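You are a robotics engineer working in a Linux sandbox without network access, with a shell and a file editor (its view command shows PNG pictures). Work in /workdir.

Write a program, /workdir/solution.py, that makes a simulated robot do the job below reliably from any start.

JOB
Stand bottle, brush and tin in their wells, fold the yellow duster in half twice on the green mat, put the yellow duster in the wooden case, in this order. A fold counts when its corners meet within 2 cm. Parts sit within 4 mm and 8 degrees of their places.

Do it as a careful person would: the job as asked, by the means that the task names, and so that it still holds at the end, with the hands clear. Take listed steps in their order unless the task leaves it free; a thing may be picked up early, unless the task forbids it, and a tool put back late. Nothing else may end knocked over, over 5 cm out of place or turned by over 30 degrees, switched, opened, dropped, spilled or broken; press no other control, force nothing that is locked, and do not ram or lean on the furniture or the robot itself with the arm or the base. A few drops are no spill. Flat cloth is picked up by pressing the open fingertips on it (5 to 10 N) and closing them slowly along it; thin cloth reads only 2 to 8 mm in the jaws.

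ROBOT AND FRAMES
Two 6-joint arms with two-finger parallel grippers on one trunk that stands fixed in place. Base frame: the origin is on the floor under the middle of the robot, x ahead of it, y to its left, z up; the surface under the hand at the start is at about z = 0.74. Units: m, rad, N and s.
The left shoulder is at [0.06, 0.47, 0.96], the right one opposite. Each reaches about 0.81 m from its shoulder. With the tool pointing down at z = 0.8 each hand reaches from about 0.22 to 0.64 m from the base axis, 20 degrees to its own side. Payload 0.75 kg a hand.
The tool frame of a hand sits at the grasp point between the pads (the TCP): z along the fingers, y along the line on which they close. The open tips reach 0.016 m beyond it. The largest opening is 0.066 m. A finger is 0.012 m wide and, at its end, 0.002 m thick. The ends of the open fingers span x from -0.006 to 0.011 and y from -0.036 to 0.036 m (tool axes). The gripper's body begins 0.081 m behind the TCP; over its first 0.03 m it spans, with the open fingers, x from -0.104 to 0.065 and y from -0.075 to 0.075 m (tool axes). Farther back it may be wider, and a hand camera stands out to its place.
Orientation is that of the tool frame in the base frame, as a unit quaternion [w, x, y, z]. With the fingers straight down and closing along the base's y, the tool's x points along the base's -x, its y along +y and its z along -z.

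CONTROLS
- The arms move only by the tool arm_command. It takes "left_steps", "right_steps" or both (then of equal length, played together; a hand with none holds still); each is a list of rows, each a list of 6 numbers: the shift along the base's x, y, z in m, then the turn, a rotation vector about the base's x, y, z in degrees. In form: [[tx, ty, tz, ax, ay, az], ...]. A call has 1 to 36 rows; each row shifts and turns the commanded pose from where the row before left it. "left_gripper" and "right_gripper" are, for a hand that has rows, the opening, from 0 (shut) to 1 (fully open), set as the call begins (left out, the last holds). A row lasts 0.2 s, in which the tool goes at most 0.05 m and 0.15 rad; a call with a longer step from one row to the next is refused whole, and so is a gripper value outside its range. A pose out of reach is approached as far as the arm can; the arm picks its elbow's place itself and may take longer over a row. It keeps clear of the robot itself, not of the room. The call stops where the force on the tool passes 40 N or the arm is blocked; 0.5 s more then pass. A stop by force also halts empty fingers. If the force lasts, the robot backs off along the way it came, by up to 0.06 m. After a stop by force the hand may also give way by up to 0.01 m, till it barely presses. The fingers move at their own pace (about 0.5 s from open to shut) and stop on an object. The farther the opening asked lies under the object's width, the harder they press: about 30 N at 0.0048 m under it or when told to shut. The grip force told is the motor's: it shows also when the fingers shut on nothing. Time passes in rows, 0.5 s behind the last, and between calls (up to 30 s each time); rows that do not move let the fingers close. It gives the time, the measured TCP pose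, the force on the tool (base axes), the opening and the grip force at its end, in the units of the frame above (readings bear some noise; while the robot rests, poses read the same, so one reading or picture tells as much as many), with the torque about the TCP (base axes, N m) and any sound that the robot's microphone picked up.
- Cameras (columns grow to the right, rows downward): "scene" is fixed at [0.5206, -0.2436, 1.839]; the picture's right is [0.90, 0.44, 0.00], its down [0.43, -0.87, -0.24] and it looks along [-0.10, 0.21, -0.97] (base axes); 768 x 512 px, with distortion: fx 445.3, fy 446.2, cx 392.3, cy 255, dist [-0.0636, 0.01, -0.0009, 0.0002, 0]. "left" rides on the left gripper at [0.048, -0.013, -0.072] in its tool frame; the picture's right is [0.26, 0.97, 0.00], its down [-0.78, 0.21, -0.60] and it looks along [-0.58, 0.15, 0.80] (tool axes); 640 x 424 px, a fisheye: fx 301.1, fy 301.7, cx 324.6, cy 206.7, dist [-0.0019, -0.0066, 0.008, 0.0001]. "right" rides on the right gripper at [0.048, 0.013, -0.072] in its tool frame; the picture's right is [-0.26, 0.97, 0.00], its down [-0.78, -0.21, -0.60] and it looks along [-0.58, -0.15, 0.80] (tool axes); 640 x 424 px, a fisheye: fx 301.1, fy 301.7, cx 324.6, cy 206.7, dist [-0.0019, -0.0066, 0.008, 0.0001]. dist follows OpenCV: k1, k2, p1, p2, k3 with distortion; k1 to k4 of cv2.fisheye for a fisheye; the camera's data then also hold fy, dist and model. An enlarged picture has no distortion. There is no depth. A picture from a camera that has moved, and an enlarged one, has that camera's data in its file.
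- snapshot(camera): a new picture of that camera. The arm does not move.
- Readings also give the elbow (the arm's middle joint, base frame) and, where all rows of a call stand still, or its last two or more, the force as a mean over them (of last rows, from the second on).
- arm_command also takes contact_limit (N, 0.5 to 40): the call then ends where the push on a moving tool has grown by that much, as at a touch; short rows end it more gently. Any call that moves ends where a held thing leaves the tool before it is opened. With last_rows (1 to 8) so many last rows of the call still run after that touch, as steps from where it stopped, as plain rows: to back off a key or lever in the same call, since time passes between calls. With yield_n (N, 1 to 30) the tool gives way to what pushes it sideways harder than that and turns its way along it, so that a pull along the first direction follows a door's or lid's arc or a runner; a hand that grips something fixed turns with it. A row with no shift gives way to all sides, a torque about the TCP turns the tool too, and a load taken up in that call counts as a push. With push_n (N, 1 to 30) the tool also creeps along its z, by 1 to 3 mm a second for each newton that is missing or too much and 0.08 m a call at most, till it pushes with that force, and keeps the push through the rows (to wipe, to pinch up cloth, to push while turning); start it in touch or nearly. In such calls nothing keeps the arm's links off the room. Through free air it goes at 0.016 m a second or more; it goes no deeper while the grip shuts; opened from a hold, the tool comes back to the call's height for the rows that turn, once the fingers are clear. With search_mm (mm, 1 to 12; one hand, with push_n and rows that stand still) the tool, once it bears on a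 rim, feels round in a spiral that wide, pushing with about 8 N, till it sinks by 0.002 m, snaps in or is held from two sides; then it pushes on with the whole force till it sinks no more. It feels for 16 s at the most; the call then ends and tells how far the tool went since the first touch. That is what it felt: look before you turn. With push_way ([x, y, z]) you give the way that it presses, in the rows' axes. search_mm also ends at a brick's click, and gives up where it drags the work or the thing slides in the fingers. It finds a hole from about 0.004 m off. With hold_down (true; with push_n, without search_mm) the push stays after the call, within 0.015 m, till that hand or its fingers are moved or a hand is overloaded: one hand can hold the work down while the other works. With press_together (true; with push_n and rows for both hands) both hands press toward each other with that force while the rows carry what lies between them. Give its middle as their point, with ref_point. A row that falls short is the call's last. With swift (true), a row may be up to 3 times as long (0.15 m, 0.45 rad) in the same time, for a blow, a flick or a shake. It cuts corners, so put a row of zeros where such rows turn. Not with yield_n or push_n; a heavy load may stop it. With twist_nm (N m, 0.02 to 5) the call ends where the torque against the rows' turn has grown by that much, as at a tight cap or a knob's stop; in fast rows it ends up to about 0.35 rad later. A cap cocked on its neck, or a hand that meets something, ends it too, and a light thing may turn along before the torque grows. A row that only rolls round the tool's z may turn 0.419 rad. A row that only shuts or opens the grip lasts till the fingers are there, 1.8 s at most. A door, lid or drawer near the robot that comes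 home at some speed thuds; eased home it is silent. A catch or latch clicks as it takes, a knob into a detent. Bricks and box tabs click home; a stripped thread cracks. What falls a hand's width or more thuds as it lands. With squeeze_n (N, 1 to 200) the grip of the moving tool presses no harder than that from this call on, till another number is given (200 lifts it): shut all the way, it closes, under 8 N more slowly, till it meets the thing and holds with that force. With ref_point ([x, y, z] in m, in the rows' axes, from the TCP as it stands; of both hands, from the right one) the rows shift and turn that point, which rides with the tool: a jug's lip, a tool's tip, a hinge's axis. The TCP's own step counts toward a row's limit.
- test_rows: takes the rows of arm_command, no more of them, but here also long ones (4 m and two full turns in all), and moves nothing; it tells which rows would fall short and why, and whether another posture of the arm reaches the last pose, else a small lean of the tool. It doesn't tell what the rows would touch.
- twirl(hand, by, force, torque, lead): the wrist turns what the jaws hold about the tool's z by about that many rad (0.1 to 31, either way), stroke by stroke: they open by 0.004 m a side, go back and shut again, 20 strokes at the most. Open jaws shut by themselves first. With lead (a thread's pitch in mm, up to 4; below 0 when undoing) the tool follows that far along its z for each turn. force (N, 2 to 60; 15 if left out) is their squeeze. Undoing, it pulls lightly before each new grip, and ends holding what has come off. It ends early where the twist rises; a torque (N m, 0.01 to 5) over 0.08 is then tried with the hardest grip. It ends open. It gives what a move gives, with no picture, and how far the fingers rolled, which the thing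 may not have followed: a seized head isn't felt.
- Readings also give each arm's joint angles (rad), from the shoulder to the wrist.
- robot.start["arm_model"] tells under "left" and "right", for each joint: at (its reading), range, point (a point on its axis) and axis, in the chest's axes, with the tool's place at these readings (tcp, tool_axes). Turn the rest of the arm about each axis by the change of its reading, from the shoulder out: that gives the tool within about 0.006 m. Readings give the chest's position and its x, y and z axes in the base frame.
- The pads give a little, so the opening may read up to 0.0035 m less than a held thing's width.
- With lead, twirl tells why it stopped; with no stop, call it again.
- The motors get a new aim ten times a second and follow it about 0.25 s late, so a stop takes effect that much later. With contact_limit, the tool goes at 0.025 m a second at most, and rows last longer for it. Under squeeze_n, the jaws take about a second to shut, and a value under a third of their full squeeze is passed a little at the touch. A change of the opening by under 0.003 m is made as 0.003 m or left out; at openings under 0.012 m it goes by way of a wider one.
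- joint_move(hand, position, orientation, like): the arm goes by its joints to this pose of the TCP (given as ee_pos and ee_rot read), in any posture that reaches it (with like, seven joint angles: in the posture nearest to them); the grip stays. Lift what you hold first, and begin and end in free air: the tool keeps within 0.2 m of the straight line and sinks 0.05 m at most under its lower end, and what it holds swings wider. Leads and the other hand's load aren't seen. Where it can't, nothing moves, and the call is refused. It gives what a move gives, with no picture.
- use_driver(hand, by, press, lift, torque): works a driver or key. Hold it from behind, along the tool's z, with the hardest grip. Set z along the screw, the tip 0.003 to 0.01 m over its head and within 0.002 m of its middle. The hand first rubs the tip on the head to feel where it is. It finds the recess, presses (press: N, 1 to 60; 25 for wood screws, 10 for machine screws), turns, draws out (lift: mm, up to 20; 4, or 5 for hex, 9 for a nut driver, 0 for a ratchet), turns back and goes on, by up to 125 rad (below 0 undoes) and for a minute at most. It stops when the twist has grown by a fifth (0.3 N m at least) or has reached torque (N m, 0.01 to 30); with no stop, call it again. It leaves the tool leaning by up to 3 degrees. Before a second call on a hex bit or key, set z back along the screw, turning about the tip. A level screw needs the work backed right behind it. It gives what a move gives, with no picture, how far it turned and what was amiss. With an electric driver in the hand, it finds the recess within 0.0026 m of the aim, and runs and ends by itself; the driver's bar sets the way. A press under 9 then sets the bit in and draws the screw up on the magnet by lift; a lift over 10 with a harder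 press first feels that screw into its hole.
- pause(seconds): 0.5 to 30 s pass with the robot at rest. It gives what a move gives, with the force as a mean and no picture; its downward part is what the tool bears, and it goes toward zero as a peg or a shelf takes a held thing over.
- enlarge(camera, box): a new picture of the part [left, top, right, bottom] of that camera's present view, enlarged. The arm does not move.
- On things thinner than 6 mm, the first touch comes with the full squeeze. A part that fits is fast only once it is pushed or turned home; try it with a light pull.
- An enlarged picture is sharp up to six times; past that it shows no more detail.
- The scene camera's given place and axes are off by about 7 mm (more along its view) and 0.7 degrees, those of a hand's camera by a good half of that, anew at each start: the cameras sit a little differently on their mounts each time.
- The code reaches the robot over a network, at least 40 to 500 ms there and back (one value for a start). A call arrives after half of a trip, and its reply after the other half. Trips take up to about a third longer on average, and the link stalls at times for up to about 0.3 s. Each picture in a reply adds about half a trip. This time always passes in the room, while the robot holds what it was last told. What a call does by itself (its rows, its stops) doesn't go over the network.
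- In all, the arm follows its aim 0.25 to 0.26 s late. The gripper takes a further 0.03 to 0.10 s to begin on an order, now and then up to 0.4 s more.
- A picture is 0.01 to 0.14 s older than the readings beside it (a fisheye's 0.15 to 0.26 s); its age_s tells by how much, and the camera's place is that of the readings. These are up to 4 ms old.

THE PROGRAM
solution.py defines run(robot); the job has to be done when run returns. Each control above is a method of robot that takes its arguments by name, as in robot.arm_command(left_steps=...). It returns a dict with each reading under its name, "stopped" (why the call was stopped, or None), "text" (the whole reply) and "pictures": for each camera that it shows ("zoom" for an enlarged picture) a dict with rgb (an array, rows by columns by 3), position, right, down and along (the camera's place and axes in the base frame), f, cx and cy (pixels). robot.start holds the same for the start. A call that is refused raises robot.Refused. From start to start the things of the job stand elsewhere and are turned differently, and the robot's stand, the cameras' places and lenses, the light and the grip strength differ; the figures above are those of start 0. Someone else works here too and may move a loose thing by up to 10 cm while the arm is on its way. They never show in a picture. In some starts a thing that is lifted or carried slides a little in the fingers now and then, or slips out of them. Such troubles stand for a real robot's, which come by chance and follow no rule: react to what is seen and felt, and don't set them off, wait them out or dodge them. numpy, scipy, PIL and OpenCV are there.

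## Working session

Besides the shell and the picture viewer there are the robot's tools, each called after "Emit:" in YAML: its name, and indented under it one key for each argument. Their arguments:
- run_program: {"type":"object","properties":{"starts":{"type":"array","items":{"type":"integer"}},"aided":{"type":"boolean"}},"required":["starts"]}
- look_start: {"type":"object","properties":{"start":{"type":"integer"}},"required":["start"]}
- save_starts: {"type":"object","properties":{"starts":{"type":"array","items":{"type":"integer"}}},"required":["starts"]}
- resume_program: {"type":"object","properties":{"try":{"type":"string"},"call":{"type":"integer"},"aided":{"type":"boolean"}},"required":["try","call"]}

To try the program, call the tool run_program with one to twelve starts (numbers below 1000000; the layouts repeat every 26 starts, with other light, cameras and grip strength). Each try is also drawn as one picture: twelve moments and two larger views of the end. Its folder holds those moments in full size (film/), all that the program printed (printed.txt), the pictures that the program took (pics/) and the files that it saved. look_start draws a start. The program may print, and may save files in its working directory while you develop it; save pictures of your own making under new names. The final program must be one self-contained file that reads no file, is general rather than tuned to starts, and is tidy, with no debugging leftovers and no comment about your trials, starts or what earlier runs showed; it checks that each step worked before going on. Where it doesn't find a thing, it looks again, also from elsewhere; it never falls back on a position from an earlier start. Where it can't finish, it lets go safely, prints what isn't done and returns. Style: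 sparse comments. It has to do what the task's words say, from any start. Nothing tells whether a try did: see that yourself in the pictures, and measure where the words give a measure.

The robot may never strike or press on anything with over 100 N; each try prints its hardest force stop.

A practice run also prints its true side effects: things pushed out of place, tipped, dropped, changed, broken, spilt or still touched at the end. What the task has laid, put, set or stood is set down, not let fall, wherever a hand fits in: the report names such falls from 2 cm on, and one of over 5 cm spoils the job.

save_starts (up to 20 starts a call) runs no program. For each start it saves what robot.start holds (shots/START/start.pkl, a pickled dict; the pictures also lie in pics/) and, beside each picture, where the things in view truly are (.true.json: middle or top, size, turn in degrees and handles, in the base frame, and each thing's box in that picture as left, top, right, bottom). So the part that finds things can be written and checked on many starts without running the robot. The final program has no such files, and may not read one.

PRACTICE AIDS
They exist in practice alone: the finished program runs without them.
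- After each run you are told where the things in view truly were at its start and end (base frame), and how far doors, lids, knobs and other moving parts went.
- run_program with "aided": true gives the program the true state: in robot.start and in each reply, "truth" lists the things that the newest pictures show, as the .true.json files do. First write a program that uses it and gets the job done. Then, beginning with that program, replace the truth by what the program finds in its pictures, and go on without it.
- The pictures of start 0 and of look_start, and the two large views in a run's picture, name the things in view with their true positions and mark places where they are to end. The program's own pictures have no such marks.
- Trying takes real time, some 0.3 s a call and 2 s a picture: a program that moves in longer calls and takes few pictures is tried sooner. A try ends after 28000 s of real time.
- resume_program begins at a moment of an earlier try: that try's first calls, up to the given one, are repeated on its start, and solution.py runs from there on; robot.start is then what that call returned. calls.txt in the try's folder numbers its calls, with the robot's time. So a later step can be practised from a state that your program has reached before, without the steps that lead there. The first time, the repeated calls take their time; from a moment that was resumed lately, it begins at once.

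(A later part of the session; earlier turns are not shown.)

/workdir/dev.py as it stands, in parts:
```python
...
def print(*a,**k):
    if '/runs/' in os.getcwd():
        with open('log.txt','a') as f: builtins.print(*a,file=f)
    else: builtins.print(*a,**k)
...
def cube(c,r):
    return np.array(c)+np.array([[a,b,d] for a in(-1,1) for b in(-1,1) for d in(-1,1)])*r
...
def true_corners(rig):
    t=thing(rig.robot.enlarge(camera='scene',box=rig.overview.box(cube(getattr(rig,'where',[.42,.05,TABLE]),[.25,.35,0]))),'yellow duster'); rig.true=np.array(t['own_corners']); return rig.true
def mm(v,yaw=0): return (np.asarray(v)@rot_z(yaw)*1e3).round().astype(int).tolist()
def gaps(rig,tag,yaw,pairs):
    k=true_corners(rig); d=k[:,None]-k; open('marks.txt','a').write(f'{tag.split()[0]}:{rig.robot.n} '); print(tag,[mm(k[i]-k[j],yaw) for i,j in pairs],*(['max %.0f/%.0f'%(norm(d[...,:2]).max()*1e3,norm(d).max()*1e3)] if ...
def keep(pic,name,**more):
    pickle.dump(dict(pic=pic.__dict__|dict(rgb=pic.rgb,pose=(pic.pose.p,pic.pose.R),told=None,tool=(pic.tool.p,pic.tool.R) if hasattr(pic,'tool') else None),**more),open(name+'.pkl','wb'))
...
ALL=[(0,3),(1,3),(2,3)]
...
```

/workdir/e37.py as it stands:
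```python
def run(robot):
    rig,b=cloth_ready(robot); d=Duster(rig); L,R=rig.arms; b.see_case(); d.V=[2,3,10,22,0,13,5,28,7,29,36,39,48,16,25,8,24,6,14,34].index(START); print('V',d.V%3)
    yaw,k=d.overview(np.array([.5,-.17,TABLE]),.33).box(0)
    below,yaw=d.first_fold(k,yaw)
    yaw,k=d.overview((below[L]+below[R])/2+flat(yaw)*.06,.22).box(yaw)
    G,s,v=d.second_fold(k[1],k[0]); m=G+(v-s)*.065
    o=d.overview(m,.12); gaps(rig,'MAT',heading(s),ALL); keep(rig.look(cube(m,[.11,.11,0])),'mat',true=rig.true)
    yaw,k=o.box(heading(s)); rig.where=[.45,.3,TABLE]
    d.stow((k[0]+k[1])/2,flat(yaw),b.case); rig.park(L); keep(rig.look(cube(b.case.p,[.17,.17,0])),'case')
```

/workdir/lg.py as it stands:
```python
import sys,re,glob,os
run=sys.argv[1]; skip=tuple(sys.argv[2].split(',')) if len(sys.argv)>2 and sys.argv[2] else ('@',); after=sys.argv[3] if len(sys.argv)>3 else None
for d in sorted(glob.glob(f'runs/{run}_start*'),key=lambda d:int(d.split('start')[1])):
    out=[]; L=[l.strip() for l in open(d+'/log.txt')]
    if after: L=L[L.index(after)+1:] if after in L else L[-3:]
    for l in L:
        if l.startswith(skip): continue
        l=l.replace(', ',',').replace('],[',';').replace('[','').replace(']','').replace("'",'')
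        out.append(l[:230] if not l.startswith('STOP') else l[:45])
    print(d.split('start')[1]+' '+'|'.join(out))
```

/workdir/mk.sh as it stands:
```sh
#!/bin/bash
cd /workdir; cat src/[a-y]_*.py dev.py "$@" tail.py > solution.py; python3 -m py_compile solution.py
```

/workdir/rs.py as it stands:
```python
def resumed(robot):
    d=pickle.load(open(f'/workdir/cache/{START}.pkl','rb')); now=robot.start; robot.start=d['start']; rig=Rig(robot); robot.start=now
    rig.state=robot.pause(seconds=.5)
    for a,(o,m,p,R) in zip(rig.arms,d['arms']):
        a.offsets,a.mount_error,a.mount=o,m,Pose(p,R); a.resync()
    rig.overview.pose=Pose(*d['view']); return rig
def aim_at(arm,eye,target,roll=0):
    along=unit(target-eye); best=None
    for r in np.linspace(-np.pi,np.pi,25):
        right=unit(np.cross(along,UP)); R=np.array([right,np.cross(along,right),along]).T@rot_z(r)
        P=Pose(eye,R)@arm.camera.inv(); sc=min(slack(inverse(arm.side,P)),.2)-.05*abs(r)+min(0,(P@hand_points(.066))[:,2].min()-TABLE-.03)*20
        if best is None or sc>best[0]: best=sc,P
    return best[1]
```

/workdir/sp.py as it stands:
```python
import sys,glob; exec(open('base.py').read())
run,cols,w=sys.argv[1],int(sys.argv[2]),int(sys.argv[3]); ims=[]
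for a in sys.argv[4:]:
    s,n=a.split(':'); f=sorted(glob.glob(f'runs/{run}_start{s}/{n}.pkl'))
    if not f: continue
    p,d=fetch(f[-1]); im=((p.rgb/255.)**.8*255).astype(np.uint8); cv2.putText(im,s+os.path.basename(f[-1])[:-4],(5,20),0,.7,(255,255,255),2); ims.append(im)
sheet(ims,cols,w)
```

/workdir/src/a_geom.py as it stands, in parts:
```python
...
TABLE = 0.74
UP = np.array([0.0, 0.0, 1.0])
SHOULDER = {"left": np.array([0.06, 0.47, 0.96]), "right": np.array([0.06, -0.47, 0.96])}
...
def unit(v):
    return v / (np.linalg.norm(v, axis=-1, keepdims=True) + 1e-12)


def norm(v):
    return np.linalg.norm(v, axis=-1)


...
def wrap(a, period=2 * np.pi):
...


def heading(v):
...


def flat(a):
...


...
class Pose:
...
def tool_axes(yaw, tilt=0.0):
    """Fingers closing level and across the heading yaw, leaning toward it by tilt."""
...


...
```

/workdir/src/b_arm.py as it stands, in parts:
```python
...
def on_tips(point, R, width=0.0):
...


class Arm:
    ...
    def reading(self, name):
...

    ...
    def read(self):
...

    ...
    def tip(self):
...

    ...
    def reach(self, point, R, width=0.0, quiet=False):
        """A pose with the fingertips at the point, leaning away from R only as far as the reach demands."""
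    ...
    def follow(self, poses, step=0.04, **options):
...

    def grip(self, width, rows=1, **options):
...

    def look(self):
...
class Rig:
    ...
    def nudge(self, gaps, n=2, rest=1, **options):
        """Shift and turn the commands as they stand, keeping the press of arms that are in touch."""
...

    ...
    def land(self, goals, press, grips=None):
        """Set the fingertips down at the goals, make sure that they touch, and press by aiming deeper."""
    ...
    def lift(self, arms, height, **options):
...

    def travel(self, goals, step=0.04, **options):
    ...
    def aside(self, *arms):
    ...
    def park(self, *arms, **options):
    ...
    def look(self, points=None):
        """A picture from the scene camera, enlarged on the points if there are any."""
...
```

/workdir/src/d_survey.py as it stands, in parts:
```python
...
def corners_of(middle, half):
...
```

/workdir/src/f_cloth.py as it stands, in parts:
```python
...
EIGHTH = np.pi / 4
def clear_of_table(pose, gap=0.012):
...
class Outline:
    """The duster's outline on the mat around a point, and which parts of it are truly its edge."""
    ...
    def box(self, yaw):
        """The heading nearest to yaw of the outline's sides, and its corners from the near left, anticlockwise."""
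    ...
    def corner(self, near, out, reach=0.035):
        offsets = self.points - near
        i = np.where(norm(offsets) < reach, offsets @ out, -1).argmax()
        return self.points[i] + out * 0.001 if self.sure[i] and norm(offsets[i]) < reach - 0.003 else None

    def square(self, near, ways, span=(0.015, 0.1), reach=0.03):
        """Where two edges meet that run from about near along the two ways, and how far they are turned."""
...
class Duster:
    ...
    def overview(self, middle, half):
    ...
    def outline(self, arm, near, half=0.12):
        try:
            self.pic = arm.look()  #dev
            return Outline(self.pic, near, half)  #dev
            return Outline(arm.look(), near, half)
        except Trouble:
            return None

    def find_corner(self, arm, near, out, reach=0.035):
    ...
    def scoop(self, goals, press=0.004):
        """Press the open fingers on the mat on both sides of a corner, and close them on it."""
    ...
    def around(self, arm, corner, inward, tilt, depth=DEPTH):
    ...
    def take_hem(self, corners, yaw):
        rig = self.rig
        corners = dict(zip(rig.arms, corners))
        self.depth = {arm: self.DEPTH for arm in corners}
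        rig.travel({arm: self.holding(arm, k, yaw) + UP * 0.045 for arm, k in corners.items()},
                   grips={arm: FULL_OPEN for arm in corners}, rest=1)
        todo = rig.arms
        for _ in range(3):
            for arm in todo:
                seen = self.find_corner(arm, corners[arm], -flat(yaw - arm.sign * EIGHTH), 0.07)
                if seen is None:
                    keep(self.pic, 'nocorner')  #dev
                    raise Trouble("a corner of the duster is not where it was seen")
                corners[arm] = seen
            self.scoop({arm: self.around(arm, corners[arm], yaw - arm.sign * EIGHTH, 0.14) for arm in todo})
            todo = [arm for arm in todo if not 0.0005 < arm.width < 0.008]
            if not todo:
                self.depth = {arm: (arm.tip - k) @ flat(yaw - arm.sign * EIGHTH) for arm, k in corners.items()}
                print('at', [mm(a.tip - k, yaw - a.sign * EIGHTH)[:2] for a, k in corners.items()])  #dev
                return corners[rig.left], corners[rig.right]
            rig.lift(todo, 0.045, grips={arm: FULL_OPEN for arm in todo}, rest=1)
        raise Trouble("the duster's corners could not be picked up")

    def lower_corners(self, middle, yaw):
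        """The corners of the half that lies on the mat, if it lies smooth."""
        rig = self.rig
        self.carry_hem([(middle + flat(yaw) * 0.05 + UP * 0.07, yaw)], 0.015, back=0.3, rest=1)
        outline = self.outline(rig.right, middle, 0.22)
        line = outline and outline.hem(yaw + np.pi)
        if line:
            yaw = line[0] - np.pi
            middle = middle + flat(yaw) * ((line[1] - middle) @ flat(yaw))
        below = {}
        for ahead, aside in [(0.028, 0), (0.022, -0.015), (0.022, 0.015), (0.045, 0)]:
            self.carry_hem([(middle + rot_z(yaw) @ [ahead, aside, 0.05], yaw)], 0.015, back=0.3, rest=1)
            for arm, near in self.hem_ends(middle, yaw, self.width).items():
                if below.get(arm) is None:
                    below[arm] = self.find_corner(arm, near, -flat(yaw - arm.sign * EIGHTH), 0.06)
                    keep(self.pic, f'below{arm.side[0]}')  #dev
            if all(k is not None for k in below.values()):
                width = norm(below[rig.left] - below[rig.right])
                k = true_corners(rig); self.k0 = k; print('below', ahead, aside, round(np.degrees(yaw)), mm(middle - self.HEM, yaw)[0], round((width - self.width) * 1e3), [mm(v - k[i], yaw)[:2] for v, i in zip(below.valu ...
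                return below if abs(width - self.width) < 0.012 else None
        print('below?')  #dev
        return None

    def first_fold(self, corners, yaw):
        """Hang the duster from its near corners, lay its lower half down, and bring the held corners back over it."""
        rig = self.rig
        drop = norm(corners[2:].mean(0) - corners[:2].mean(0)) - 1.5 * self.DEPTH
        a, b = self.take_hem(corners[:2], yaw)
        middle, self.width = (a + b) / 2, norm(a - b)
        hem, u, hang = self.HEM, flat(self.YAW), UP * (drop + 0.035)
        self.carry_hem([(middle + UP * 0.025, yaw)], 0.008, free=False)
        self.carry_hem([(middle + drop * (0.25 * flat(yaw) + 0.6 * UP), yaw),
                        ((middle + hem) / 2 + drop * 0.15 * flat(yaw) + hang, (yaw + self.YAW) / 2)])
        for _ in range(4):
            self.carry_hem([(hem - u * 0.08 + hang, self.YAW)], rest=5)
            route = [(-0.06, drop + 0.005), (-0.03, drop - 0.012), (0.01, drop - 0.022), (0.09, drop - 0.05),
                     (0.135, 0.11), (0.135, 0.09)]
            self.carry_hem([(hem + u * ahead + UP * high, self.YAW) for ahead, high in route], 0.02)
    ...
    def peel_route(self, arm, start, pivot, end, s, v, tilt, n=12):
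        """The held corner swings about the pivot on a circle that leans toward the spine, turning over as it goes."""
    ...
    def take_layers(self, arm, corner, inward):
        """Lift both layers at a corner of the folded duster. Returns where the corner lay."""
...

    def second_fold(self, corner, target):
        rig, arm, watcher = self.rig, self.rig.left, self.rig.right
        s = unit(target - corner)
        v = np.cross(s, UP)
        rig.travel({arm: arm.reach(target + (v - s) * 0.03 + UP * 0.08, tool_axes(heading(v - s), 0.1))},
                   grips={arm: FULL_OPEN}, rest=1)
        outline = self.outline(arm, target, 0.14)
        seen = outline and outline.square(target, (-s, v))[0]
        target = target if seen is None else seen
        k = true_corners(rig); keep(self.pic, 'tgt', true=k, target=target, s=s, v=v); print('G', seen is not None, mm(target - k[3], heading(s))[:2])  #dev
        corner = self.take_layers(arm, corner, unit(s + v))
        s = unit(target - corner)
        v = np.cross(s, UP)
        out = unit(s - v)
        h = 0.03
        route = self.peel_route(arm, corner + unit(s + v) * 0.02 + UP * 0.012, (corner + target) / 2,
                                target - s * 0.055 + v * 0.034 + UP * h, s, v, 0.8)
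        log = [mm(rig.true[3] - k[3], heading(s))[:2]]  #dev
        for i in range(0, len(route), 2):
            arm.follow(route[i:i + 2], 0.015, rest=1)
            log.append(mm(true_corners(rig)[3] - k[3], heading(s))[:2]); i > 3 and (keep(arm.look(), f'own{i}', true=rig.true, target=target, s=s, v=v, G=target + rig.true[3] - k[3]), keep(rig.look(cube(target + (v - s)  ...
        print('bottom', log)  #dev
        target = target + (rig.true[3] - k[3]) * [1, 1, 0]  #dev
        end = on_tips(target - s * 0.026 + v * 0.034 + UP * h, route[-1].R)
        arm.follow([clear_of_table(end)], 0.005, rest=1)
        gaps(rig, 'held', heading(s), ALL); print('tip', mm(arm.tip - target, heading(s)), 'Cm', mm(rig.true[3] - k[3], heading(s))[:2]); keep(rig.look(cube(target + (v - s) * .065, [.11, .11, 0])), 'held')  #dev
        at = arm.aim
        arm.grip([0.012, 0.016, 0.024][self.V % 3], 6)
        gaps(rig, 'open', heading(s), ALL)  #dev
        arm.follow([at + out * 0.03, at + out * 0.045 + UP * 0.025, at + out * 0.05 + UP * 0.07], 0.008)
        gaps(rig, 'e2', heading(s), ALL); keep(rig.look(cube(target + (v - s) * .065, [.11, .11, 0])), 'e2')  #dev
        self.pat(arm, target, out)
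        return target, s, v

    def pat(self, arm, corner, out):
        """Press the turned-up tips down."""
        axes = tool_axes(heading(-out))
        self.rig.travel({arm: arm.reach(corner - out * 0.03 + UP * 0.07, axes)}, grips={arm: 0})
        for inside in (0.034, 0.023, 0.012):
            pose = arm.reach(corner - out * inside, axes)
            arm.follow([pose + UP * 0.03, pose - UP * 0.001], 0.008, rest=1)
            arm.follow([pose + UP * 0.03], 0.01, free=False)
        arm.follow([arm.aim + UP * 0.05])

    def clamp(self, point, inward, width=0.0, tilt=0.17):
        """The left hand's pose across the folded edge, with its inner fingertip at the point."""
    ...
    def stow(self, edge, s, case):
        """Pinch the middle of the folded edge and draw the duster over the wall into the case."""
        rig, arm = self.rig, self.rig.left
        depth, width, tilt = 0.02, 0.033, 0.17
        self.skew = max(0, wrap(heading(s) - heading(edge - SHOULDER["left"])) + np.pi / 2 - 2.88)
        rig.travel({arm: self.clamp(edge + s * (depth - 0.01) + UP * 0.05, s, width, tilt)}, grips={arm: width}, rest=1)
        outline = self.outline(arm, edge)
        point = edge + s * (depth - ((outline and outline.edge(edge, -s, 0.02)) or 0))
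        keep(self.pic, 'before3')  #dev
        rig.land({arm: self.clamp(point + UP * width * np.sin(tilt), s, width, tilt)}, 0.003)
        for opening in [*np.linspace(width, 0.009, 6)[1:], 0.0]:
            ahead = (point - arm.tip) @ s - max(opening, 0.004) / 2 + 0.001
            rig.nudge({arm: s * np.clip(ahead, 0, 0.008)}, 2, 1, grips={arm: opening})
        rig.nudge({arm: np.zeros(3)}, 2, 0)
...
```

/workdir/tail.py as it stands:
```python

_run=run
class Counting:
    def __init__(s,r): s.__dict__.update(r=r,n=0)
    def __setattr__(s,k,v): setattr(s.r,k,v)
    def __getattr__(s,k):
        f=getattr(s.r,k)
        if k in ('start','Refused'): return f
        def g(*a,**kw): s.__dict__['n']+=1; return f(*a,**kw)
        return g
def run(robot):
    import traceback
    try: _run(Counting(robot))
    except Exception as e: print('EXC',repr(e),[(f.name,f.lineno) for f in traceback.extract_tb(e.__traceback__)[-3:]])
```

View /workdir/v/a.png

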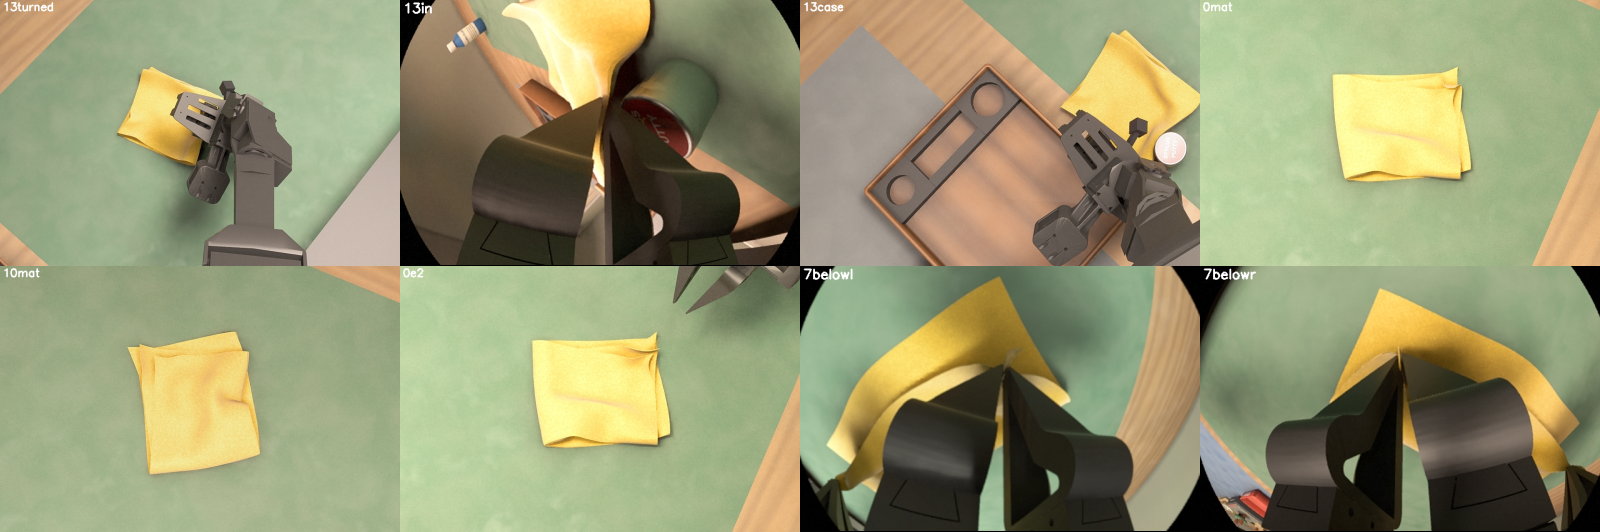

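```bash
cd /workdir && grep -n STOP runs/081_start13/log.txt runs/081_start22/log.txt runs/081_start5/log.txt | cut -c1-150; tail -8 runs/081_start13/calls.txt; cat > t2.py <<'E'
exec(open('base.py').read())
way=np.array([0,1.,0]); middle=np.array([.37,.52,TABLE]); s=flat(.5); at=np.array([.45,.04,TABLE])-s*.025; facing=heading(-s); i=0
while (at - middle) @ way < 0.04:
    lead = np.clip(wrap(heading(middle + way * ((at - middle) @ way + 0.09) - at) - facing, 2 * np.pi), -0.9, 0.9)
    at, facing = at + flat(facing + lead) * 0.01, facing + 0.01 * np.sin(lead) / 0.085
    i+=1
    if i%5==0: print(mm(at)[:2],round(np.degrees(facing)),end=' ')
E
python3 t2.py; python3 sp.py 081 3 500 28:belowl 28:belowr 28:tgt
```

```text
runs/081_start13/log.txt:7:STOP row 1 (right hand): the force on the tool passed its limit at 40 N (the reading
runs/081_start22/log.txt:18:STOP row 1 (left hand): the force on the tool passed its limit at 40 N (the readings
126 227.0 s arm_command
127 227.5 s snapshot
128 229.8 s arm_command
129 231.1 s arm_command
130 231.5 s enlarge
131 232.9 s arm_command
132 235.0 s arm_command
133 235.6 s enlarge
[387, 55] -178 [362, 98] -204 [359, 148] -231 [364, 197] -250 [366, 247] -261 [368, 297] -266 [369, 347] -268 [369, 397] -269 [370, 447] -270 [370, 497] -270 [370, 547] -270 
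```

View /workdir/v/a.png

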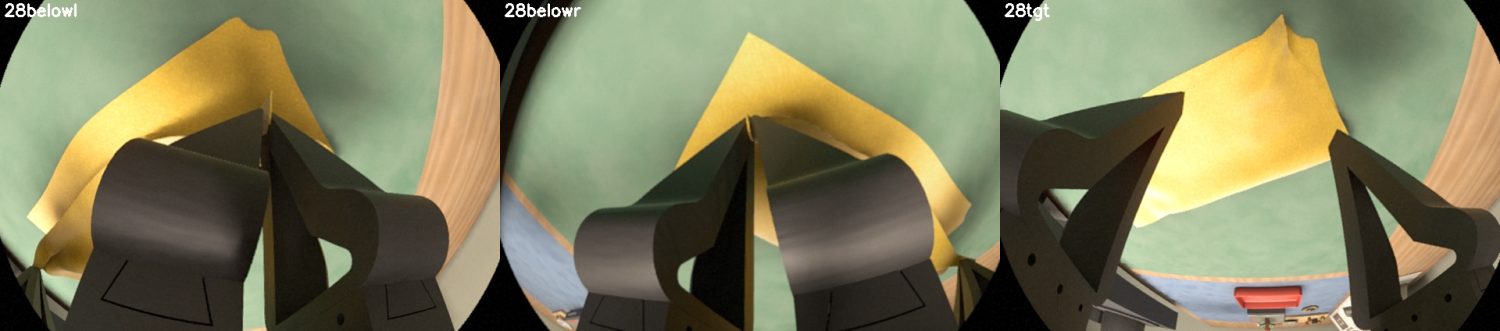

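```bash
cd /workdir && python3 - <<'E'
s=open('src/f_cloth.py').read()
def rep(a,b):
    global s
    assert s.count(a)==1,(a,s.count(a)); s=s.replace(a,b)
rep('''        offsets = self.points - near
        i = np.where(norm(offsets) < reach, offsets @ out, -1).argmax()
        return self.points[i] + out * 0.001 if self.sure[i] and norm(offsets[i]) < reach - 0.003 else None
''','''        """The corner that points out. Where its tip is tucked under, the place of that tip."""
        offsets, across = self.points - near, np.cross(UP, out)
        ahead = np.where(norm(offsets) < reach, offsets @ out, -1)
        i = ahead.argmax()
        if not self.sure[i] or norm(offsets[i]) > reach - 0.003:
            return None
        sides = (self.points[(ahead > ahead[i] - 0.005) & (norm(offsets - offsets[i]) < 0.04)] - self.points[i]) @ across
        self.blunt = np.ptp(sides) / 2 - 0.005
        if self.blunt < 0.005:
            return self.points[i] + out * 0.001
        return self.points[i] + across * (sides.min() + sides.max()) / 2 - out * self.blunt * 0.7
''')
rep('''            self.scoop({arm: self.around(arm, corners[arm], yaw - arm.sign * EIGHTH, 0.14) for arm in todo})
''','''            self.width = self.width or norm(corners[rig.left] - corners[rig.right])
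            self.scoop({arm: self.around(arm, corners[arm], yaw - arm.sign * EIGHTH, 0.14) for arm in todo})
''')
rep("        todo = rig.arms\n","        todo, self.width = rig.arms, None\n")
rep("        middle, self.width = (a + b) / 2, norm(a - b)\n","        middle = (a + b) / 2\n")
rep("return below if abs(width - self.width) < 0.012 else None","return below if -0.03 < width - self.width < 0.012 else None")
rep("            return Outline(self.pic, near, half)  #dev\n","            self.o = Outline(self.pic, near, half); return self.o  #dev\n")
rep("keep(self.pic, f'below{arm.side[0]}')  #dev","keep(self.pic, f'below{arm.side[0]}'); print('blunt %.0f' % (getattr(self.o, 'blunt', 0) * 1e3))  #dev")
a=s.index("        outline = self.outline(arm, target, 0.14)\n        seen = outline and outline.square(target, (-s, v))[0]"); b=s.index("        s = unit(target - corner)\n        v = np.cross(s, UP)\n        out")
s=s[:a]+'''        seen = self.find_corner(arm, target, unit(s - v))
        target = target if seen is None else seen
        k = true_corners(rig); keep(self.pic, 'tgt', true=k, target=target, s=s, v=v); print('G', seen is not None, mm(target - k[3], heading(s))[:2], mm(target - k[0], heading(s))[:2])  #dev
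        rig.travel({arm: arm.reach(corner + unit(s + v) * 0.018, tool_axes(heading(s + v), 0.2)) + UP * 0.05})
        before = self.from_above(target, s, v)
        corner = self.take_layers(arm, corner, unit(s + v))
        after = self.from_above(target, s, v)
        print('shift', None if before is None or after is None else mm(after - before, heading(s))[:2], mm(rig.true[3] - k[3], heading(s))[:2])  #dev
        target = target + (v * -0.007 - s * 0.014 if before is None or after is None else after - before)
'''+s[b:]
rep("    def second_fold(",'''    def from_above(self, near, s, v):
        try:
            outline = Outline(self.rig.look(corners_of(near, [0.1, 0.1, 0])), near, 0.1)
        except Trouble:
            return None
        return outline.square(near, (-s, v), (0.015, 0.07))[0]

    def second_fold(''')
a=s.index("        h = 0.03\n"); b=s.index("    def pat(")
s=s[:a]+'''        route = self.peel_route(arm, corner + unit(s + v) * 0.02 + UP * 0.012, (corner + target) / 2,
                                target - s * 0.055 + v * 0.03 + UP * 0.035, s, v, 0.8)
        ends = [(0.026, 0.028, 0.03)] + [(0.017, 0.018, 0.014)] * (self.V % 2 == 0)
        arm.follow(route, 0.015)
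        arm.follow([clear_of_table(on_tips(target - s * a + v * b + UP * h, route[-1].R), 0.006) for a, b, h in ends], 0.005, rest=1)
        gaps(rig, 'held', heading(s), ALL); print('tip', mm(arm.tip - rig.true[3], heading(s))); keep(rig.look(cube(target + (v - s) * .065, [.11, .11, 0])), 'held')  #dev
        at = arm.aim
        arm.grip(0.024, 6)
        arm.follow([at + out * 0.03 + UP * 0.003, at + out * 0.045 + UP * 0.025, at + out * 0.05 + UP * 0.07], 0.008)
        gaps(rig, 'e2', heading(s), ALL); keep(rig.look(cube(target + (v - s) * .065, [.11, .11, 0])), 'e2')  #dev
        self.smooth(target, out)
        gaps(rig, 'iron', heading(s), ALL); keep(rig.look(cube(target + (v - s) * .065, [.11, .11, 0])), 'iron')  #dev
        self.pat(arm, target, out)
        return target, s, v

    def smooth(self, corner, out):
        """One fingertip pins the layers while the other strokes their tips outward."""
        rig, arm = self.rig, self.rig.left
        self.skew, pin = 0.0, corner - out * 0.055
        pose = self.clamp(pin + UP * 0.004, -out, 0.013, -0.09)
        rig.travel({arm: pose + UP * 0.06}, grips={arm: 0.013})
        rig.land({arm: pose}, 0.002)
        pin = arm.tip - out * arm.width / 2
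        for opening in np.linspace(0.013, 0.064, 7)[1:]:
            ahead = (pin - arm.tip) @ out + opening / 2
            rig.nudge({arm: out * np.clip(ahead, 0, 0.008) + UP * 0.0004}, 1, 0, grips={arm: opening})
        print('pin', mm(arm.tip - out * arm.width / 2 - pin, heading(out)), arm.reading('force'))  #dev
        rig.lift([arm], 0.06)

'''+s[b:]
rep('''        self.skew = max(0, wrap(heading(s) - heading(edge - SHOULDER["left"])) + np.pi / 2 - 2.88)
''','''        self.skew = max(0, wrap(heading(s) - heading(edge - s * 0.04 - SHOULDER["left"])) + np.pi / 2 - 2.72)
''')
rep("        for inside in (0.034, 0.023, 0.012):","        for inside in (0.028, 0.014):")
open('src/f_cloth.py','w').write(s)
s=open('e37.py').read()
s=s.replace("d.V%3","d.V%2").replace("rig.park(L)","rig.park(L); rig.travel({R:Pose([.35,-.1,.9],tool_axes(.5))})")
open('e37.py','w').write(s)
E
./mk.sh e37.py
```

```text
(no output)
```

Emit:
run_program:
  starts: [2,3,10,22,0,13,5,28,7,29]
  aided: true

```text
start 2: the program ran to its end; ended at 200 s after 129 calls; force stops 2, the hardest at 40 N; side effects: none; picture: runs/082_start2/film.png
truly, at the start (base frame, m): fluid bottle middle [0.62, 0.411, 0.782], turned -1.0 degrees; record brush middle [0.516, 0.405, 0.759], turned -2.0 degrees; putty tin middle [0.314, 0.382, 0.757], turned -145.0 degrees; yellow duster middle [0.555, -0.097, 0.74], its own corners [[0.384, 0.004, 0.741], [0.474, -0.271, 0.741], [0.717, -0.196, 0.741], [0.627, 0.078, 0.743]], 100% lying open; green mat top [0.435, 0.07, 0.74], turned 90.0 degrees; wooden case top [0.496, 0.21, 0.745], turned -90.0 degrees
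truly, at the end (base frame, m): fluid bottle middle [0.621, 0.439, 0.782], turned -39.0 degrees; record brush middle [0.42, 0.642, 0.759], turned -1.0 degrees; putty tin middle [0.246, 0.42, 0.757], turned -33.0 degrees; yellow duster middle [0.361, 0.517, 0.748], its own corners [[0.398, 0.444, 0.746], [0.405, 0.422, 0.758], [0.435, 0.452, 0.746], [0.391, 0.45, 0.746]], 32% lying open; green mat top [0.435, 0.07, 0.74], turned 90.0 degrees; wooden case top [0.368, 0.522, 0.745], turned -91.0 degrees; wooden case middle [0.397, 0.522, 0.755], turned -91.0 degrees; scrap tray middle [0.49, -0.4, 0.752], turned -90.0 degrees

start 3: the program ran to its end; ended at 231 s after 138 calls; force stops 2, the hardest at 40 N; side effects: none; picture: runs/082_start3/film.png
truly, at the start (base frame, m): fluid bottle middle [0.598, 0.371, 0.782], turned 158.0 degrees; record brush middle [0.685, 0.352, 0.759], turned 141.0 degrees; putty tin middle [0.308, 0.308, 0.757], turned 151.0 degrees; yellow duster middle [0.498, -0.175, 0.74], its own corners [[0.372, -0.02, 0.741], [0.362, -0.309, 0.741], [0.615, -0.323, 0.741], [0.625, -0.035, 0.743]], 100% lying open; green mat top [0.435, 0.02, 0.74], turned 90.0 degrees; wooden case top [0.496, 0.16, 0.745], turned -90.0 degrees
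truly, at the end (base frame, m): fluid bottle middle [0.584, 0.501, 0.782], turned 38.0 degrees; record brush middle [0.685, 0.352, 0.759], turned 141.0 degrees; putty tin middle [0.272, 0.324, 0.757], turned -168.0 degrees; yellow duster middle [0.366, 0.507, 0.751], its own corners [[0.415, 0.44, 0.746], [0.434, 0.425, 0.749], [0.441, 0.458, 0.746], [0.409, 0.445, 0.746]], 30% lying open; green mat top [0.435, 0.02, 0.74], turned 90.0 degrees; wooden case top [0.366, 0.52, 0.745], turned -91.0 degrees; wooden case middle [0.395, 0.52, 0.755], turned -91.0 degrees; scrap tray middle [0.49, -0.45, 0.752], turned -90.0 degrees

start 10: the program ran to its end; ended at 212 s after 127 calls; force stops 0; side effects: none; picture: runs/082_start10/film.png
truly, at the start (base frame, m): fluid bottle middle [0.644, 0.43, 0.782], turned 54.0 degrees; record brush middle [0.479, 0.422, 0.759], turned 15.0 degrees; putty tin middle [0.575, 0.385, 0.757], turned -39.0 degrees; yellow duster middle [0.55, -0.104, 0.74], its own corners [[0.44, 0.063, 0.741], [0.401, -0.224, 0.741], [0.651, -0.264, 0.741], [0.691, 0.022, 0.743]], 100% lying open; green mat top [0.435, 0.07, 0.74], turned 90.0 degrees; wooden case top [0.496, 0.21, 0.745], turned -90.0 degrees; wooden case middle [0.525, 0.21, 0.755], turned -90.0 degrees
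truly, at the end (base frame, m): fluid bottle middle [0.644, 0.43, 0.782], turned 54.0 degrees; record brush middle [0.404, 0.649, 0.759], turned -21.0 degrees; putty tin middle [0.535, 0.635, 0.757], turned 162.0 degrees; yellow duster middle [0.374, 0.518, 0.748], its own corners [[0.425, 0.44, 0.746], [0.431, 0.443, 0.754], [0.425, 0.45, 0.753], [0.416, 0.443, 0.746]], 28% lying open; green mat top [0.435, 0.07, 0.74], turned 90.0 degrees; wooden case top [0.373, 0.515, 0.745], turned -92.0 degrees; wooden case middle [0.402, 0.514, 0.755], turned -92.0 degrees; scrap tray middle [0.49, -0.4, 0.752], turned -90.0 degrees

start 22: the program ran to its end; ended at 198 s after 128 calls; force stops 0; side effects: none; picture: runs/082_start22/film.png
truly, at the start (base frame, m): fluid bottle middle [0.701, 0.239, 0.782], turned -169.0 degrees; record brush middle [0.372, 0.361, 0.759], turned 133.0 degrees; putty tin middle [0.455, 0.34, 0.757], turned 44.0 degrees; yellow duster middle [0.549, -0.145, 0.74], its own corners [[0.435, 0.018, 0.741], [0.403, -0.27, 0.741], [0.655, -0.303, 0.741], [0.686, -0.015, 0.743]], 100% lying open; green mat top [0.435, 0.02, 0.74], turned 90.0 degrees; wooden case top [0.496, 0.16, 0.745], turned -90.0 degrees; wooden case middle [0.525, 0.16, 0.755], turned -90.0 degrees
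truly, at the end (base frame, m): fluid bottle middle [0.701, 0.239, 0.782], turned -169.0 degrees; record brush middle [0.255, 0.591, 0.759], turned -102.0 degrees; putty tin middle [0.367, 0.666, 0.757], turned 11.0 degrees; yellow duster middle [0.368, 0.52, 0.749], its own corners [[0.41, 0.438, 0.746], [0.422, 0.443, 0.752], [0.424, 0.451, 0.753], [0.408, 0.442, 0.746]], 27% lying open; green mat top [0.435, 0.02, 0.74], turned 90.0 degrees; wooden case top [0.377, 0.518, 0.745], turned -91.0 degrees; wooden case middle [0.406, 0.517, 0.755], turned -91.0 degrees; scrap tray middle [0.49, -0.45, 0.752], turned -90.0 degrees

start 0: the program ran to its end; ended at 225 s after 129 calls; force stops 1, the hardest at 40 N; side effects: none; picture: runs/082_start0/film.png
truly, at the start (base frame, m): fluid bottle middle [0.514, 0.292, 0.782], turned -84.0 degrees; record brush middle [0.303, 0.301, 0.759], turned 68.0 degrees; putty tin middle [0.591, 0.306, 0.757], turned -131.0 degrees; yellow duster middle [0.525, -0.204, 0.74], its own corners [[0.407, -0.043, 0.741], [0.382, -0.331, 0.741], [0.634, -0.359, 0.741], [0.659, -0.071, 0.743]], 100% lying open; green mat top [0.435, -0.03, 0.74], turned 90.0 degrees; wooden case top [0.496, 0.11, 0.745], turned -90.0 degrees; wooden case middle [0.525, 0.11, 0.755], turned -90.0 degrees
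truly, at the end (base frame, m): fluid bottle middle [0.466, 0.647, 0.782], turned 42.0 degrees; record brush middle [0.261, 0.329, 0.759], turned 99.0 degrees; putty tin middle [0.567, 0.535, 0.757], turned 89.0 degrees; yellow duster middle [0.351, 0.526, 0.748], its own corners [[0.405, 0.449, 0.751], [0.409, 0.456, 0.757], [0.417, 0.469, 0.754], [0.395, 0.451, 0.746]], 28% lying open; green mat top [0.435, -0.03, 0.74], turned 90.0 degrees; wooden case top [0.354, 0.529, 0.745], turned -91.0 degrees; wooden case middle [0.383, 0.528, 0.755], turned -91.0 degrees

start 13: the program ran to its end; ended at 248 s after 128 calls; force stops 1, the hardest at 40 N; side effects: none; picture: runs/082_start13/film.png
truly, at the start (base frame, m): fluid bottle middle [0.661, 0.303, 0.782], turned -94.0 degrees; record brush middle [0.467, 0.367, 0.759], turned -27.0 degrees; putty tin middle [0.346, 0.286, 0.757], turned -169.0 degrees; yellow duster middle [0.499, -0.167, 0.74], its own corners [[0.367, -0.018, 0.741], [0.369, -0.307, 0.741], [0.622, -0.31, 0.741], [0.62, -0.021, 0.743]], 100% lying open; green mat top [0.435, 0.02, 0.74], turned 90.0 degrees; wooden case top [0.496, 0.16, 0.745], turned -90.0 degrees; wooden case middle [0.525, 0.16, 0.755], turned -90.0 degrees
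truly, at the end (base frame, m): fluid bottle middle [0.661, 0.303, 0.782], turned -94.0 degrees; record brush middle [0.381, 0.659, 0.759], turned -22.0 degrees; putty tin middle [0.278, 0.323, 0.757], turned -57.0 degrees; yellow duster middle [0.355, 0.527, 0.75], its own corners [[0.397, 0.44, 0.748], [0.408, 0.459, 0.747], [0.396, 0.459, 0.753], [0.389, 0.44, 0.746]], 26% lying open; green mat top [0.435, 0.02, 0.74], turned 90.0 degrees; wooden case top [0.371, 0.516, 0.745], turned -91.0 degrees; wooden case middle [0.4, 0.516, 0.755], turned -91.0 degrees; scrap tray middle [0.49, -0.45, 0.752], turned -90.0 degrees

start 5: the program ran to its end; ended at 249 s after 127 calls; force stops 0; side effects: none; picture: runs/082_start5/film.png
truly, at the start (base frame, m): fluid bottle middle [0.699, 0.239, 0.782], turned 128.0 degrees; record brush middle [0.219, 0.2, 0.759], turned -72.0 degrees; putty tin middle [0.565, 0.284, 0.757], turned -22.0 degrees; yellow duster middle [0.568, -0.205, 0.74], its own corners [[0.402, -0.096, 0.741], [0.479, -0.374, 0.741], [0.725, -0.312, 0.741], [0.648, -0.034, 0.743]], 100% lying open; green mat top [0.435, -0.03, 0.74], turned 90.0 degrees; wooden case top [0.496, 0.11, 0.745], turned -90.0 degrees; wooden case middle [0.525, 0.11, 0.755], turned -90.0 degrees
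truly, at the end (base frame, m): fluid bottle middle [0.699, 0.239, 0.782], turned 128.0 degrees; record brush middle [0.219, 0.2, 0.759], turned -72.0 degrees; putty tin middle [0.52, 0.643, 0.757], turned 171.0 degrees; yellow duster middle [0.362, 0.51, 0.748], its own corners [[0.401, 0.435, 0.746], [0.42, 0.422, 0.754], [0.446, 0.454, 0.751], [0.396, 0.447, 0.746]], 33% lying open; green mat top [0.435, -0.03, 0.74], turned 90.0 degrees; wooden case top [0.374, 0.519, 0.745], turned -91.0 degrees; wooden case middle [0.403, 0.519, 0.755], turned -91.0 degrees; scrap tray middle [0.49, -0.5, 0.752], turned -90.0 degrees

start 28: the program ran to its end; ended at 192 s after 129 calls; force stops 1, the hardest at 40 N; side effects: none; picture: runs/082_start28/film.png
truly, at the start (base frame, m): fluid bottle middle [0.62, 0.411, 0.782], turned -1.0 degrees; record brush middle [0.516, 0.405, 0.759], turned -2.0 degrees; putty tin middle [0.314, 0.382, 0.757], turned -145.0 degrees; yellow duster middle [0.555, -0.097, 0.74], its own corners [[0.384, 0.004, 0.741], [0.474, -0.27, 0.741], [0.717, -0.196, 0.741], [0.627, 0.078, 0.743]], 100% lying open; green mat top [0.435, 0.07, 0.74], turned 90.0 degrees; wooden case top [0.496, 0.21, 0.745], turned -90.0 degrees; wooden case middle [0.525, 0.21, 0.755], turned -90.0 degrees
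truly, at the end (base frame, m): fluid bottle middle [0.62, 0.438, 0.782], turned -36.0 degrees; record brush middle [0.419, 0.641, 0.759], turned 0.0 degrees; putty tin middle [0.245, 0.42, 0.757], turned -29.0 degrees; yellow duster middle [0.361, 0.526, 0.749], its own corners [[0.407, 0.452, 0.747], [0.424, 0.458, 0.746], [0.43, 0.464, 0.747], [0.403, 0.452, 0.746]], 28% lying open; green mat top [0.435, 0.07, 0.74], turned 90.0 degrees; wooden case top [0.366, 0.52, 0.745], turned -90.0 degrees; wooden case middle [0.395, 0.521, 0.755], turned -90.0 degrees; scrap tray middle [0.49, -0.4, 0.752], turned -90.0 degrees

start 7: the program ran to its end; ended at 203 s after 129 calls; force stops 1, the hardest at 40 N; side effects: none; picture: runs/082_start7/film.png
truly, at the start (base frame, m): fluid bottle middle [0.598, 0.258, 0.782], turned -57.0 degrees; record brush middle [0.428, 0.308, 0.759], turned -35.0 degrees; putty tin middle [0.57, 0.319, 0.757], turned -83.0 degrees; yellow duster middle [0.516, -0.206, 0.74], its own corners [[0.422, -0.03, 0.741], [0.356, -0.311, 0.741], [0.602, -0.375, 0.741], [0.668, -0.093, 0.743]], 100% lying open; green mat top [0.435, -0.03, 0.74], turned 90.0 degrees; wooden case top [0.496, 0.11, 0.745], turned -90.0 degrees; wooden case middle [0.525, 0.11, 0.755], turned -90.0 degrees
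truly, at the end (base frame, m): fluid bottle middle [0.583, 0.497, 0.782], turned 84.0 degrees; record brush middle [0.318, 0.647, 0.759], turned -2.0 degrees; putty tin middle [0.521, 0.647, 0.757], turned 143.0 degrees; yellow duster middle [0.367, 0.526, 0.748], its own corners [[0.42, 0.449, 0.752], [0.426, 0.453, 0.761], [0.415, 0.457, 0.755], [0.412, 0.45, 0.746]], 27% lying open; green mat top [0.435, -0.03, 0.74], turned 90.0 degrees; wooden case top [0.366, 0.526, 0.745], turned -92.0 degrees; wooden case middle [0.395, 0.525, 0.755], turned -92.0 degrees

start 29: the program ran to its end; ended at 198 s after 131 calls; force stops 2, the hardest at 40 N; side effects: none; picture: runs/082_start29/film.png
truly, at the start (base frame, m): fluid bottle middle [0.598, 0.371, 0.782], turned 158.0 degrees; record brush middle [0.685, 0.352, 0.759], turned 141.0 degrees; putty tin middle [0.308, 0.308, 0.757], turned 151.0 degrees; yellow duster middle [0.498, -0.175, 0.74], its own corners [[0.372, -0.02, 0.741], [0.362, -0.309, 0.741], [0.615, -0.323, 0.741], [0.625, -0.035, 0.743]], 100% lying open; green mat top [0.435, 0.02, 0.74], turned 90.0 degrees; wooden case top [0.496, 0.16, 0.745], turned -90.0 degrees
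truly, at the end (base frame, m): fluid bottle middle [0.584, 0.506, 0.782], turned 35.0 degrees; record brush middle [0.685, 0.352, 0.759], turned 141.0 degrees; putty tin middle [0.274, 0.324, 0.757], turned -169.0 degrees; yellow duster middle [0.362, 0.523, 0.75], its own corners [[0.415, 0.448, 0.748], [0.42, 0.453, 0.752], [0.433, 0.466, 0.747], [0.408, 0.45, 0.746]], 28% lying open; green mat top [0.435, 0.02, 0.74], turned 90.0 degrees; wooden case top [0.365, 0.52, 0.745], turned -90.0 degrees; wooden case middle [0.394, 0.52, 0.755], turned -90.0 degrees; scrap tray middle [0.49, -0.45, 0.752], turned -90.0 degrees
```

```bash
cd /workdir && python3 lg.py 082 wall,case,at,off,moved,land,astride,scoop,STOP,below,own,h1,stair,dep,up2,out,pin,held
```

```text
0 V 0|blunt 0|blunt 0|e1 3,-4,11;4,4,3|G True 5,-16 8,-14|shift -6,4 -6,3|tip -11,-35,15|e2 4,3,9;-8,-5,22;-6,-8,22 max 15/24|iron 6,7,5;-1,9,13;1,0,7 max 9/16|MAT 6,7,4;-2,9,14;0,1,8 max 9/17|shut 0.24 -2.76 2.6 10,5,4;3,10,10;-2,5,8 max 11/14|turned -264 8,6,4;0,11,8;-6,9,8 max 14/15|CASE 2,10,5;-5,14,11;-19,21,8 max 28/30|0,-65
2 V 0|blunt -0|blunt 1|e1 -3,-6,4;1,6,1|G True 1,-5 7,-8|shift -13,7 -13,6|tip -16,-23,21|e2 0,10,0;20,20,11;15,17,11 max 28/30|iron 1,10,0;19,25,0;14,23,1 max 31/31|MAT 0,10,0;18,25,1;12,25,2 max 31/31|shut 0.41 -2.75 1.9 3,10,0;23,20,2;11,25,4 max 30/30|turned -267 3,9,0;21,22,2;3,27,5 max 30/30|CASE 6,7,0;28,15,12;-3,44,0 max 44/44|-11,-72
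3 V 1|blunt 0|blunt 0|blunt 1|e1 1,-8,9;-6,8,10|G True 5,0 13,1|shift -17,9 -18,9|tip -21,-28,33|e2 0,4,0;15,22,11;9,11,3 max 27/29|iron 0,4,0;15,24,10;9,12,3 max 28/30|MAT 0,6,1;16,26,8;11,12,3 max 30/31|shut 0.38 -2.76 1.7 0,6,0;18,24,6;6,15,4 max 30/31|turned -269 2,5,1;15,26,4;-10,22,5 max 30/30|CASE 5,6,0;20,25,3;-14,32,0 max 35/35|10,-75
5 V 0|blunt 1|blunt 0|e1 -3,-9,8;-6,4,6|G True -2,-1 7,-4|shift -12,6 -13,6|tip -20,-20,17|e2 2,7,6;8,12,25;1,12,23 max 15/29|iron 2,10,1;10,28,11;5,23,9 max 29/31|MAT 3,9,2;10,26,13;4,23,12 max 28/31|shut 0.58 -2.76 2.2 7,6,1;18,24,10;11,24,10 max 30/32|turned -272 7,7,0;18,25,8;6,28,8 max 31/32|CASE 12,5,0;25,24,8;-8,50,5 max 50/51|-4,-72
7 V 0|blunt 1|blunt 1|e1 -4,-9,10;0,8,1|G True 2,-5 11,-9|shift -7,4 -7,4|tip -16,-24,16|e2 4,5,5;5,10,18;6,-7,19 max 17/21|iron 5,5,3;6,14,14;9,-7,8 max 21/22|MAT 5,5,3;6,14,14;7,-3,8 max 17/21|shut 0.20 -2.73 8.6 6,6,3;6,14,14;6,-3,8 max 17/21|turned -264 5,6,3;1,12,15;1,-2,7 max 14/19|CASE 1,8,6;-3,14,15;-7,3,9 max 14/21|17,-69
10 V 0|blunt 0|blunt 1|e1 -2,-3,0;-5,8,3|G True 9,5 11,4|shift -10,5 -10,5|tip -10,-13,16|e2 4,8,1;7,-1,22;3,-7,13 max 15/23|iron 5,9,0;12,11,10;11,-2,3 max 16/19|MAT 5,9,0;11,13,9;10,-1,2 max 17/19|shut 0.37 -2.73 4.2 7,8,0;7,12,11;4,-1,3 max 14/18|turned -267 5,9,0;4,12,10;2,1,3 max 13/16|CASE 3,9,0;0,15,8;-7,9,7 max 15/17|17,-76
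13 V 1|blunt 1|blunt 1|e1 -2,-3,3;2,7,3|G True 5,2 9,0|shift -9,6 -9,6|tip -21,-27,31|e2 1,7,2;-11,10,4;-9,-10,19 max 20/25|iron 1,8,1;-11,15,0;-8,1,6 max 18/18|MAT 1,9,1;-13,19,0;-11,7,7 max 23/23|shut 0.37 -2.75 2.3 3,6,1;-14,15,2;-12,-3,5 max 20/20|turned -267 2,6,1;-17,13,0;-12,-4,5 max 21/21|CASE 0,8,2;-19,19,1;-19,7,7 max 27/27|-10,-82
22 V 1|blunt 0|blunt 1|blunt -0|e1 3,-2,3;4,3,3|G True -1,3 1,7|shift -15,7 -16,6|tip -26,-23,30|e2 5,3,0;6,15,10;1,14,10 max 16/19|iron 4,3,1;6,18,7;3,15,8 max 18/20|MAT 5,4,1;6,18,6;2,16,7 max 18/19|shut 0.33 -2.75 2.9 6,3,0;4,15,5;-4,16,6 max 16/17|turned -269 6,3,0;2,15,5;-6,16,7 max 18/19|CASE 4,2,0;-1,14,6;-9,16,7 max 19/20|7,-77
28 V 1|blunt 0|blunt 0|blunt 1|e1 -1,-8,1;11,1,5|G True 3,-3 12,-3|shift -13,6 -14,6|tip -22,-30,34|e2 1,4,0;7,17,3;2,15,5 max 18/18|iron 1,5,0;6,20,2;1,20,3 max 20/20|MAT 1,4,0;6,20,2;1,20,3 max 20/20|shut 0.36 -2.74 3.8 3,4,1;5,19,3;1,20,4 max 20/21|turned -268 2,5,0;-2,20,2;-7,25,4 max 26/26|CASE 0,4,1;-6,21,0;-12,27,1 max 30/30|2,-69
29 V 1|blunt 0|blunt 1|blunt 0|blunt 0|e1 1,-3,4;7,3,4|G True 7,-1 9,0|shift -11,5 -11,6|tip -18,-31,33|e2 5,2,5;2,2,19;-2,3,23 max 7/23|iron 7,3,2;4,7,5;-2,11,5 max 11/12|MAT 7,4,1;4,7,4;-4,13,5 max 14/15|shut 0.23 -2.76 3.0 9,3,1;6,6,4;-2,15,4 max 16/16|turned -265 8,4,1;3,7,4;-9,17,4 max 21/22|CASE 2,7,2;-3,12,6;-16,25,1 max 30/30|10,-73
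```

```bash
cd /workdir && cat runs/082_start2/marks.txt runs/082_start7/marks.txt; cat > e39.py <<'E'
def run(robot):
    rig=resumed(robot); d=Duster(rig); L,R=rig.arms
    yaw,k=d.overview(np.array([.5,.08,TABLE]),.15).box(.5); s=flat(yaw); o=flat(yaw+np.pi/2); G=true_corners(rig)[3].copy(); G[2]=TABLE
    gaps(rig,'0',yaw,ALL)
    for i,(at,by,press) in enumerate([((-60,-55),(-7,-12),.002),((-60,-60),(-7,-12),.004),((-30,-30),(7,12),.002),((-35,-30),(12,0),.002),((-70,-30),(-12,0),.002),((-30,-70),(0,-12),.002),((-30,-30),(0,12),.002)]):
        p=G+(s*at[0]+o*at[1])/1e3; m=(s*by[0]+o*by[1])/1e3; k0=rig.true
        P=L.reach(p+UP*.004,tool_axes(0)); rig.travel({L:P+UP*.05},grips={L:0}); rig.land({L:P},press); t0=L.tip; F=L.reading('force')[2]
        for _ in range(3):
            rig.nudge({L:(t0+m-L.tip)*[1,1,0]},3,1)
        t1=L.tip; rig.lift([L],.05); k=true_corners(rig)
        print(at,by,F,'tip',mm(t1-t0,yaw)[:2],[mm(a-b,yaw)[:2] for a,b in zip(k,k0)],'max %.0f'%(norm((k[:,None]-k)[...,:2]).max()*1e3)); rig.aside(L); keep(rig.look(cube(G-(s+o)*.065,[.11,.11,0])),f's{i}')
    rig.travel({R:Pose([.35,-.1,.9],tool_axes(.5))})
E
./mk.sh rs.py e39.py
```

```text
h1:41 e1:44 up2:66 held:70 e2:74 iron:90 MAT:100 shut:116 turned:120 CASE:126 h1:42 e1:45 up2:66 held:70 e2:74 iron:89 MAT:99 shut:116 turned:120 CASE:126 
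```

Emit:
resume_program:
  try: "082_start2"
  call: 100
  aided: true

```text
start 2: the program ran to its end; ended at 293 s after 98 calls; force stops 2, the hardest at 40 N; side effects: none; picture: runs/083_start2/film.png
truly, at the start (base frame, m): fluid bottle middle [0.62, 0.411, 0.782], turned -1.0 degrees; record brush middle [0.516, 0.405, 0.759], turned -2.0 degrees; putty tin middle [0.314, 0.382, 0.757], turned -145.0 degrees; yellow duster middle [0.555, -0.097, 0.74], its own corners [[0.384, 0.004, 0.741], [0.474, -0.271, 0.741], [0.717, -0.196, 0.741], [0.627, 0.078, 0.743]], 100% lying open; green mat top [0.435, 0.07, 0.74], turned 90.0 degrees; wooden case top [0.496, 0.21, 0.745], turned -90.0 degrees
truly, at the end (base frame, m): fluid bottle middle [0.621, 0.439, 0.782], turned -39.0 degrees; record brush middle [0.42, 0.642, 0.759], turned -1.0 degrees; putty tin middle [0.246, 0.42, 0.757], turned -33.0 degrees; yellow duster middle [0.514, 0.098, 0.744], its own corners [[0.522, 0.185, 0.741], [0.543, 0.193, 0.749], [0.554, 0.182, 0.741], [0.525, 0.176, 0.741]], 29% lying open; green mat top [0.435, 0.07, 0.74], turned 90.0 degrees; wooden case top [0.368, 0.522, 0.745], turned -91.0 degrees; wooden case middle [0.397, 0.522, 0.755], turned -91.0 degrees; scrap tray middle [0.49, -0.4, 0.752], turned -90.0 degrees
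```

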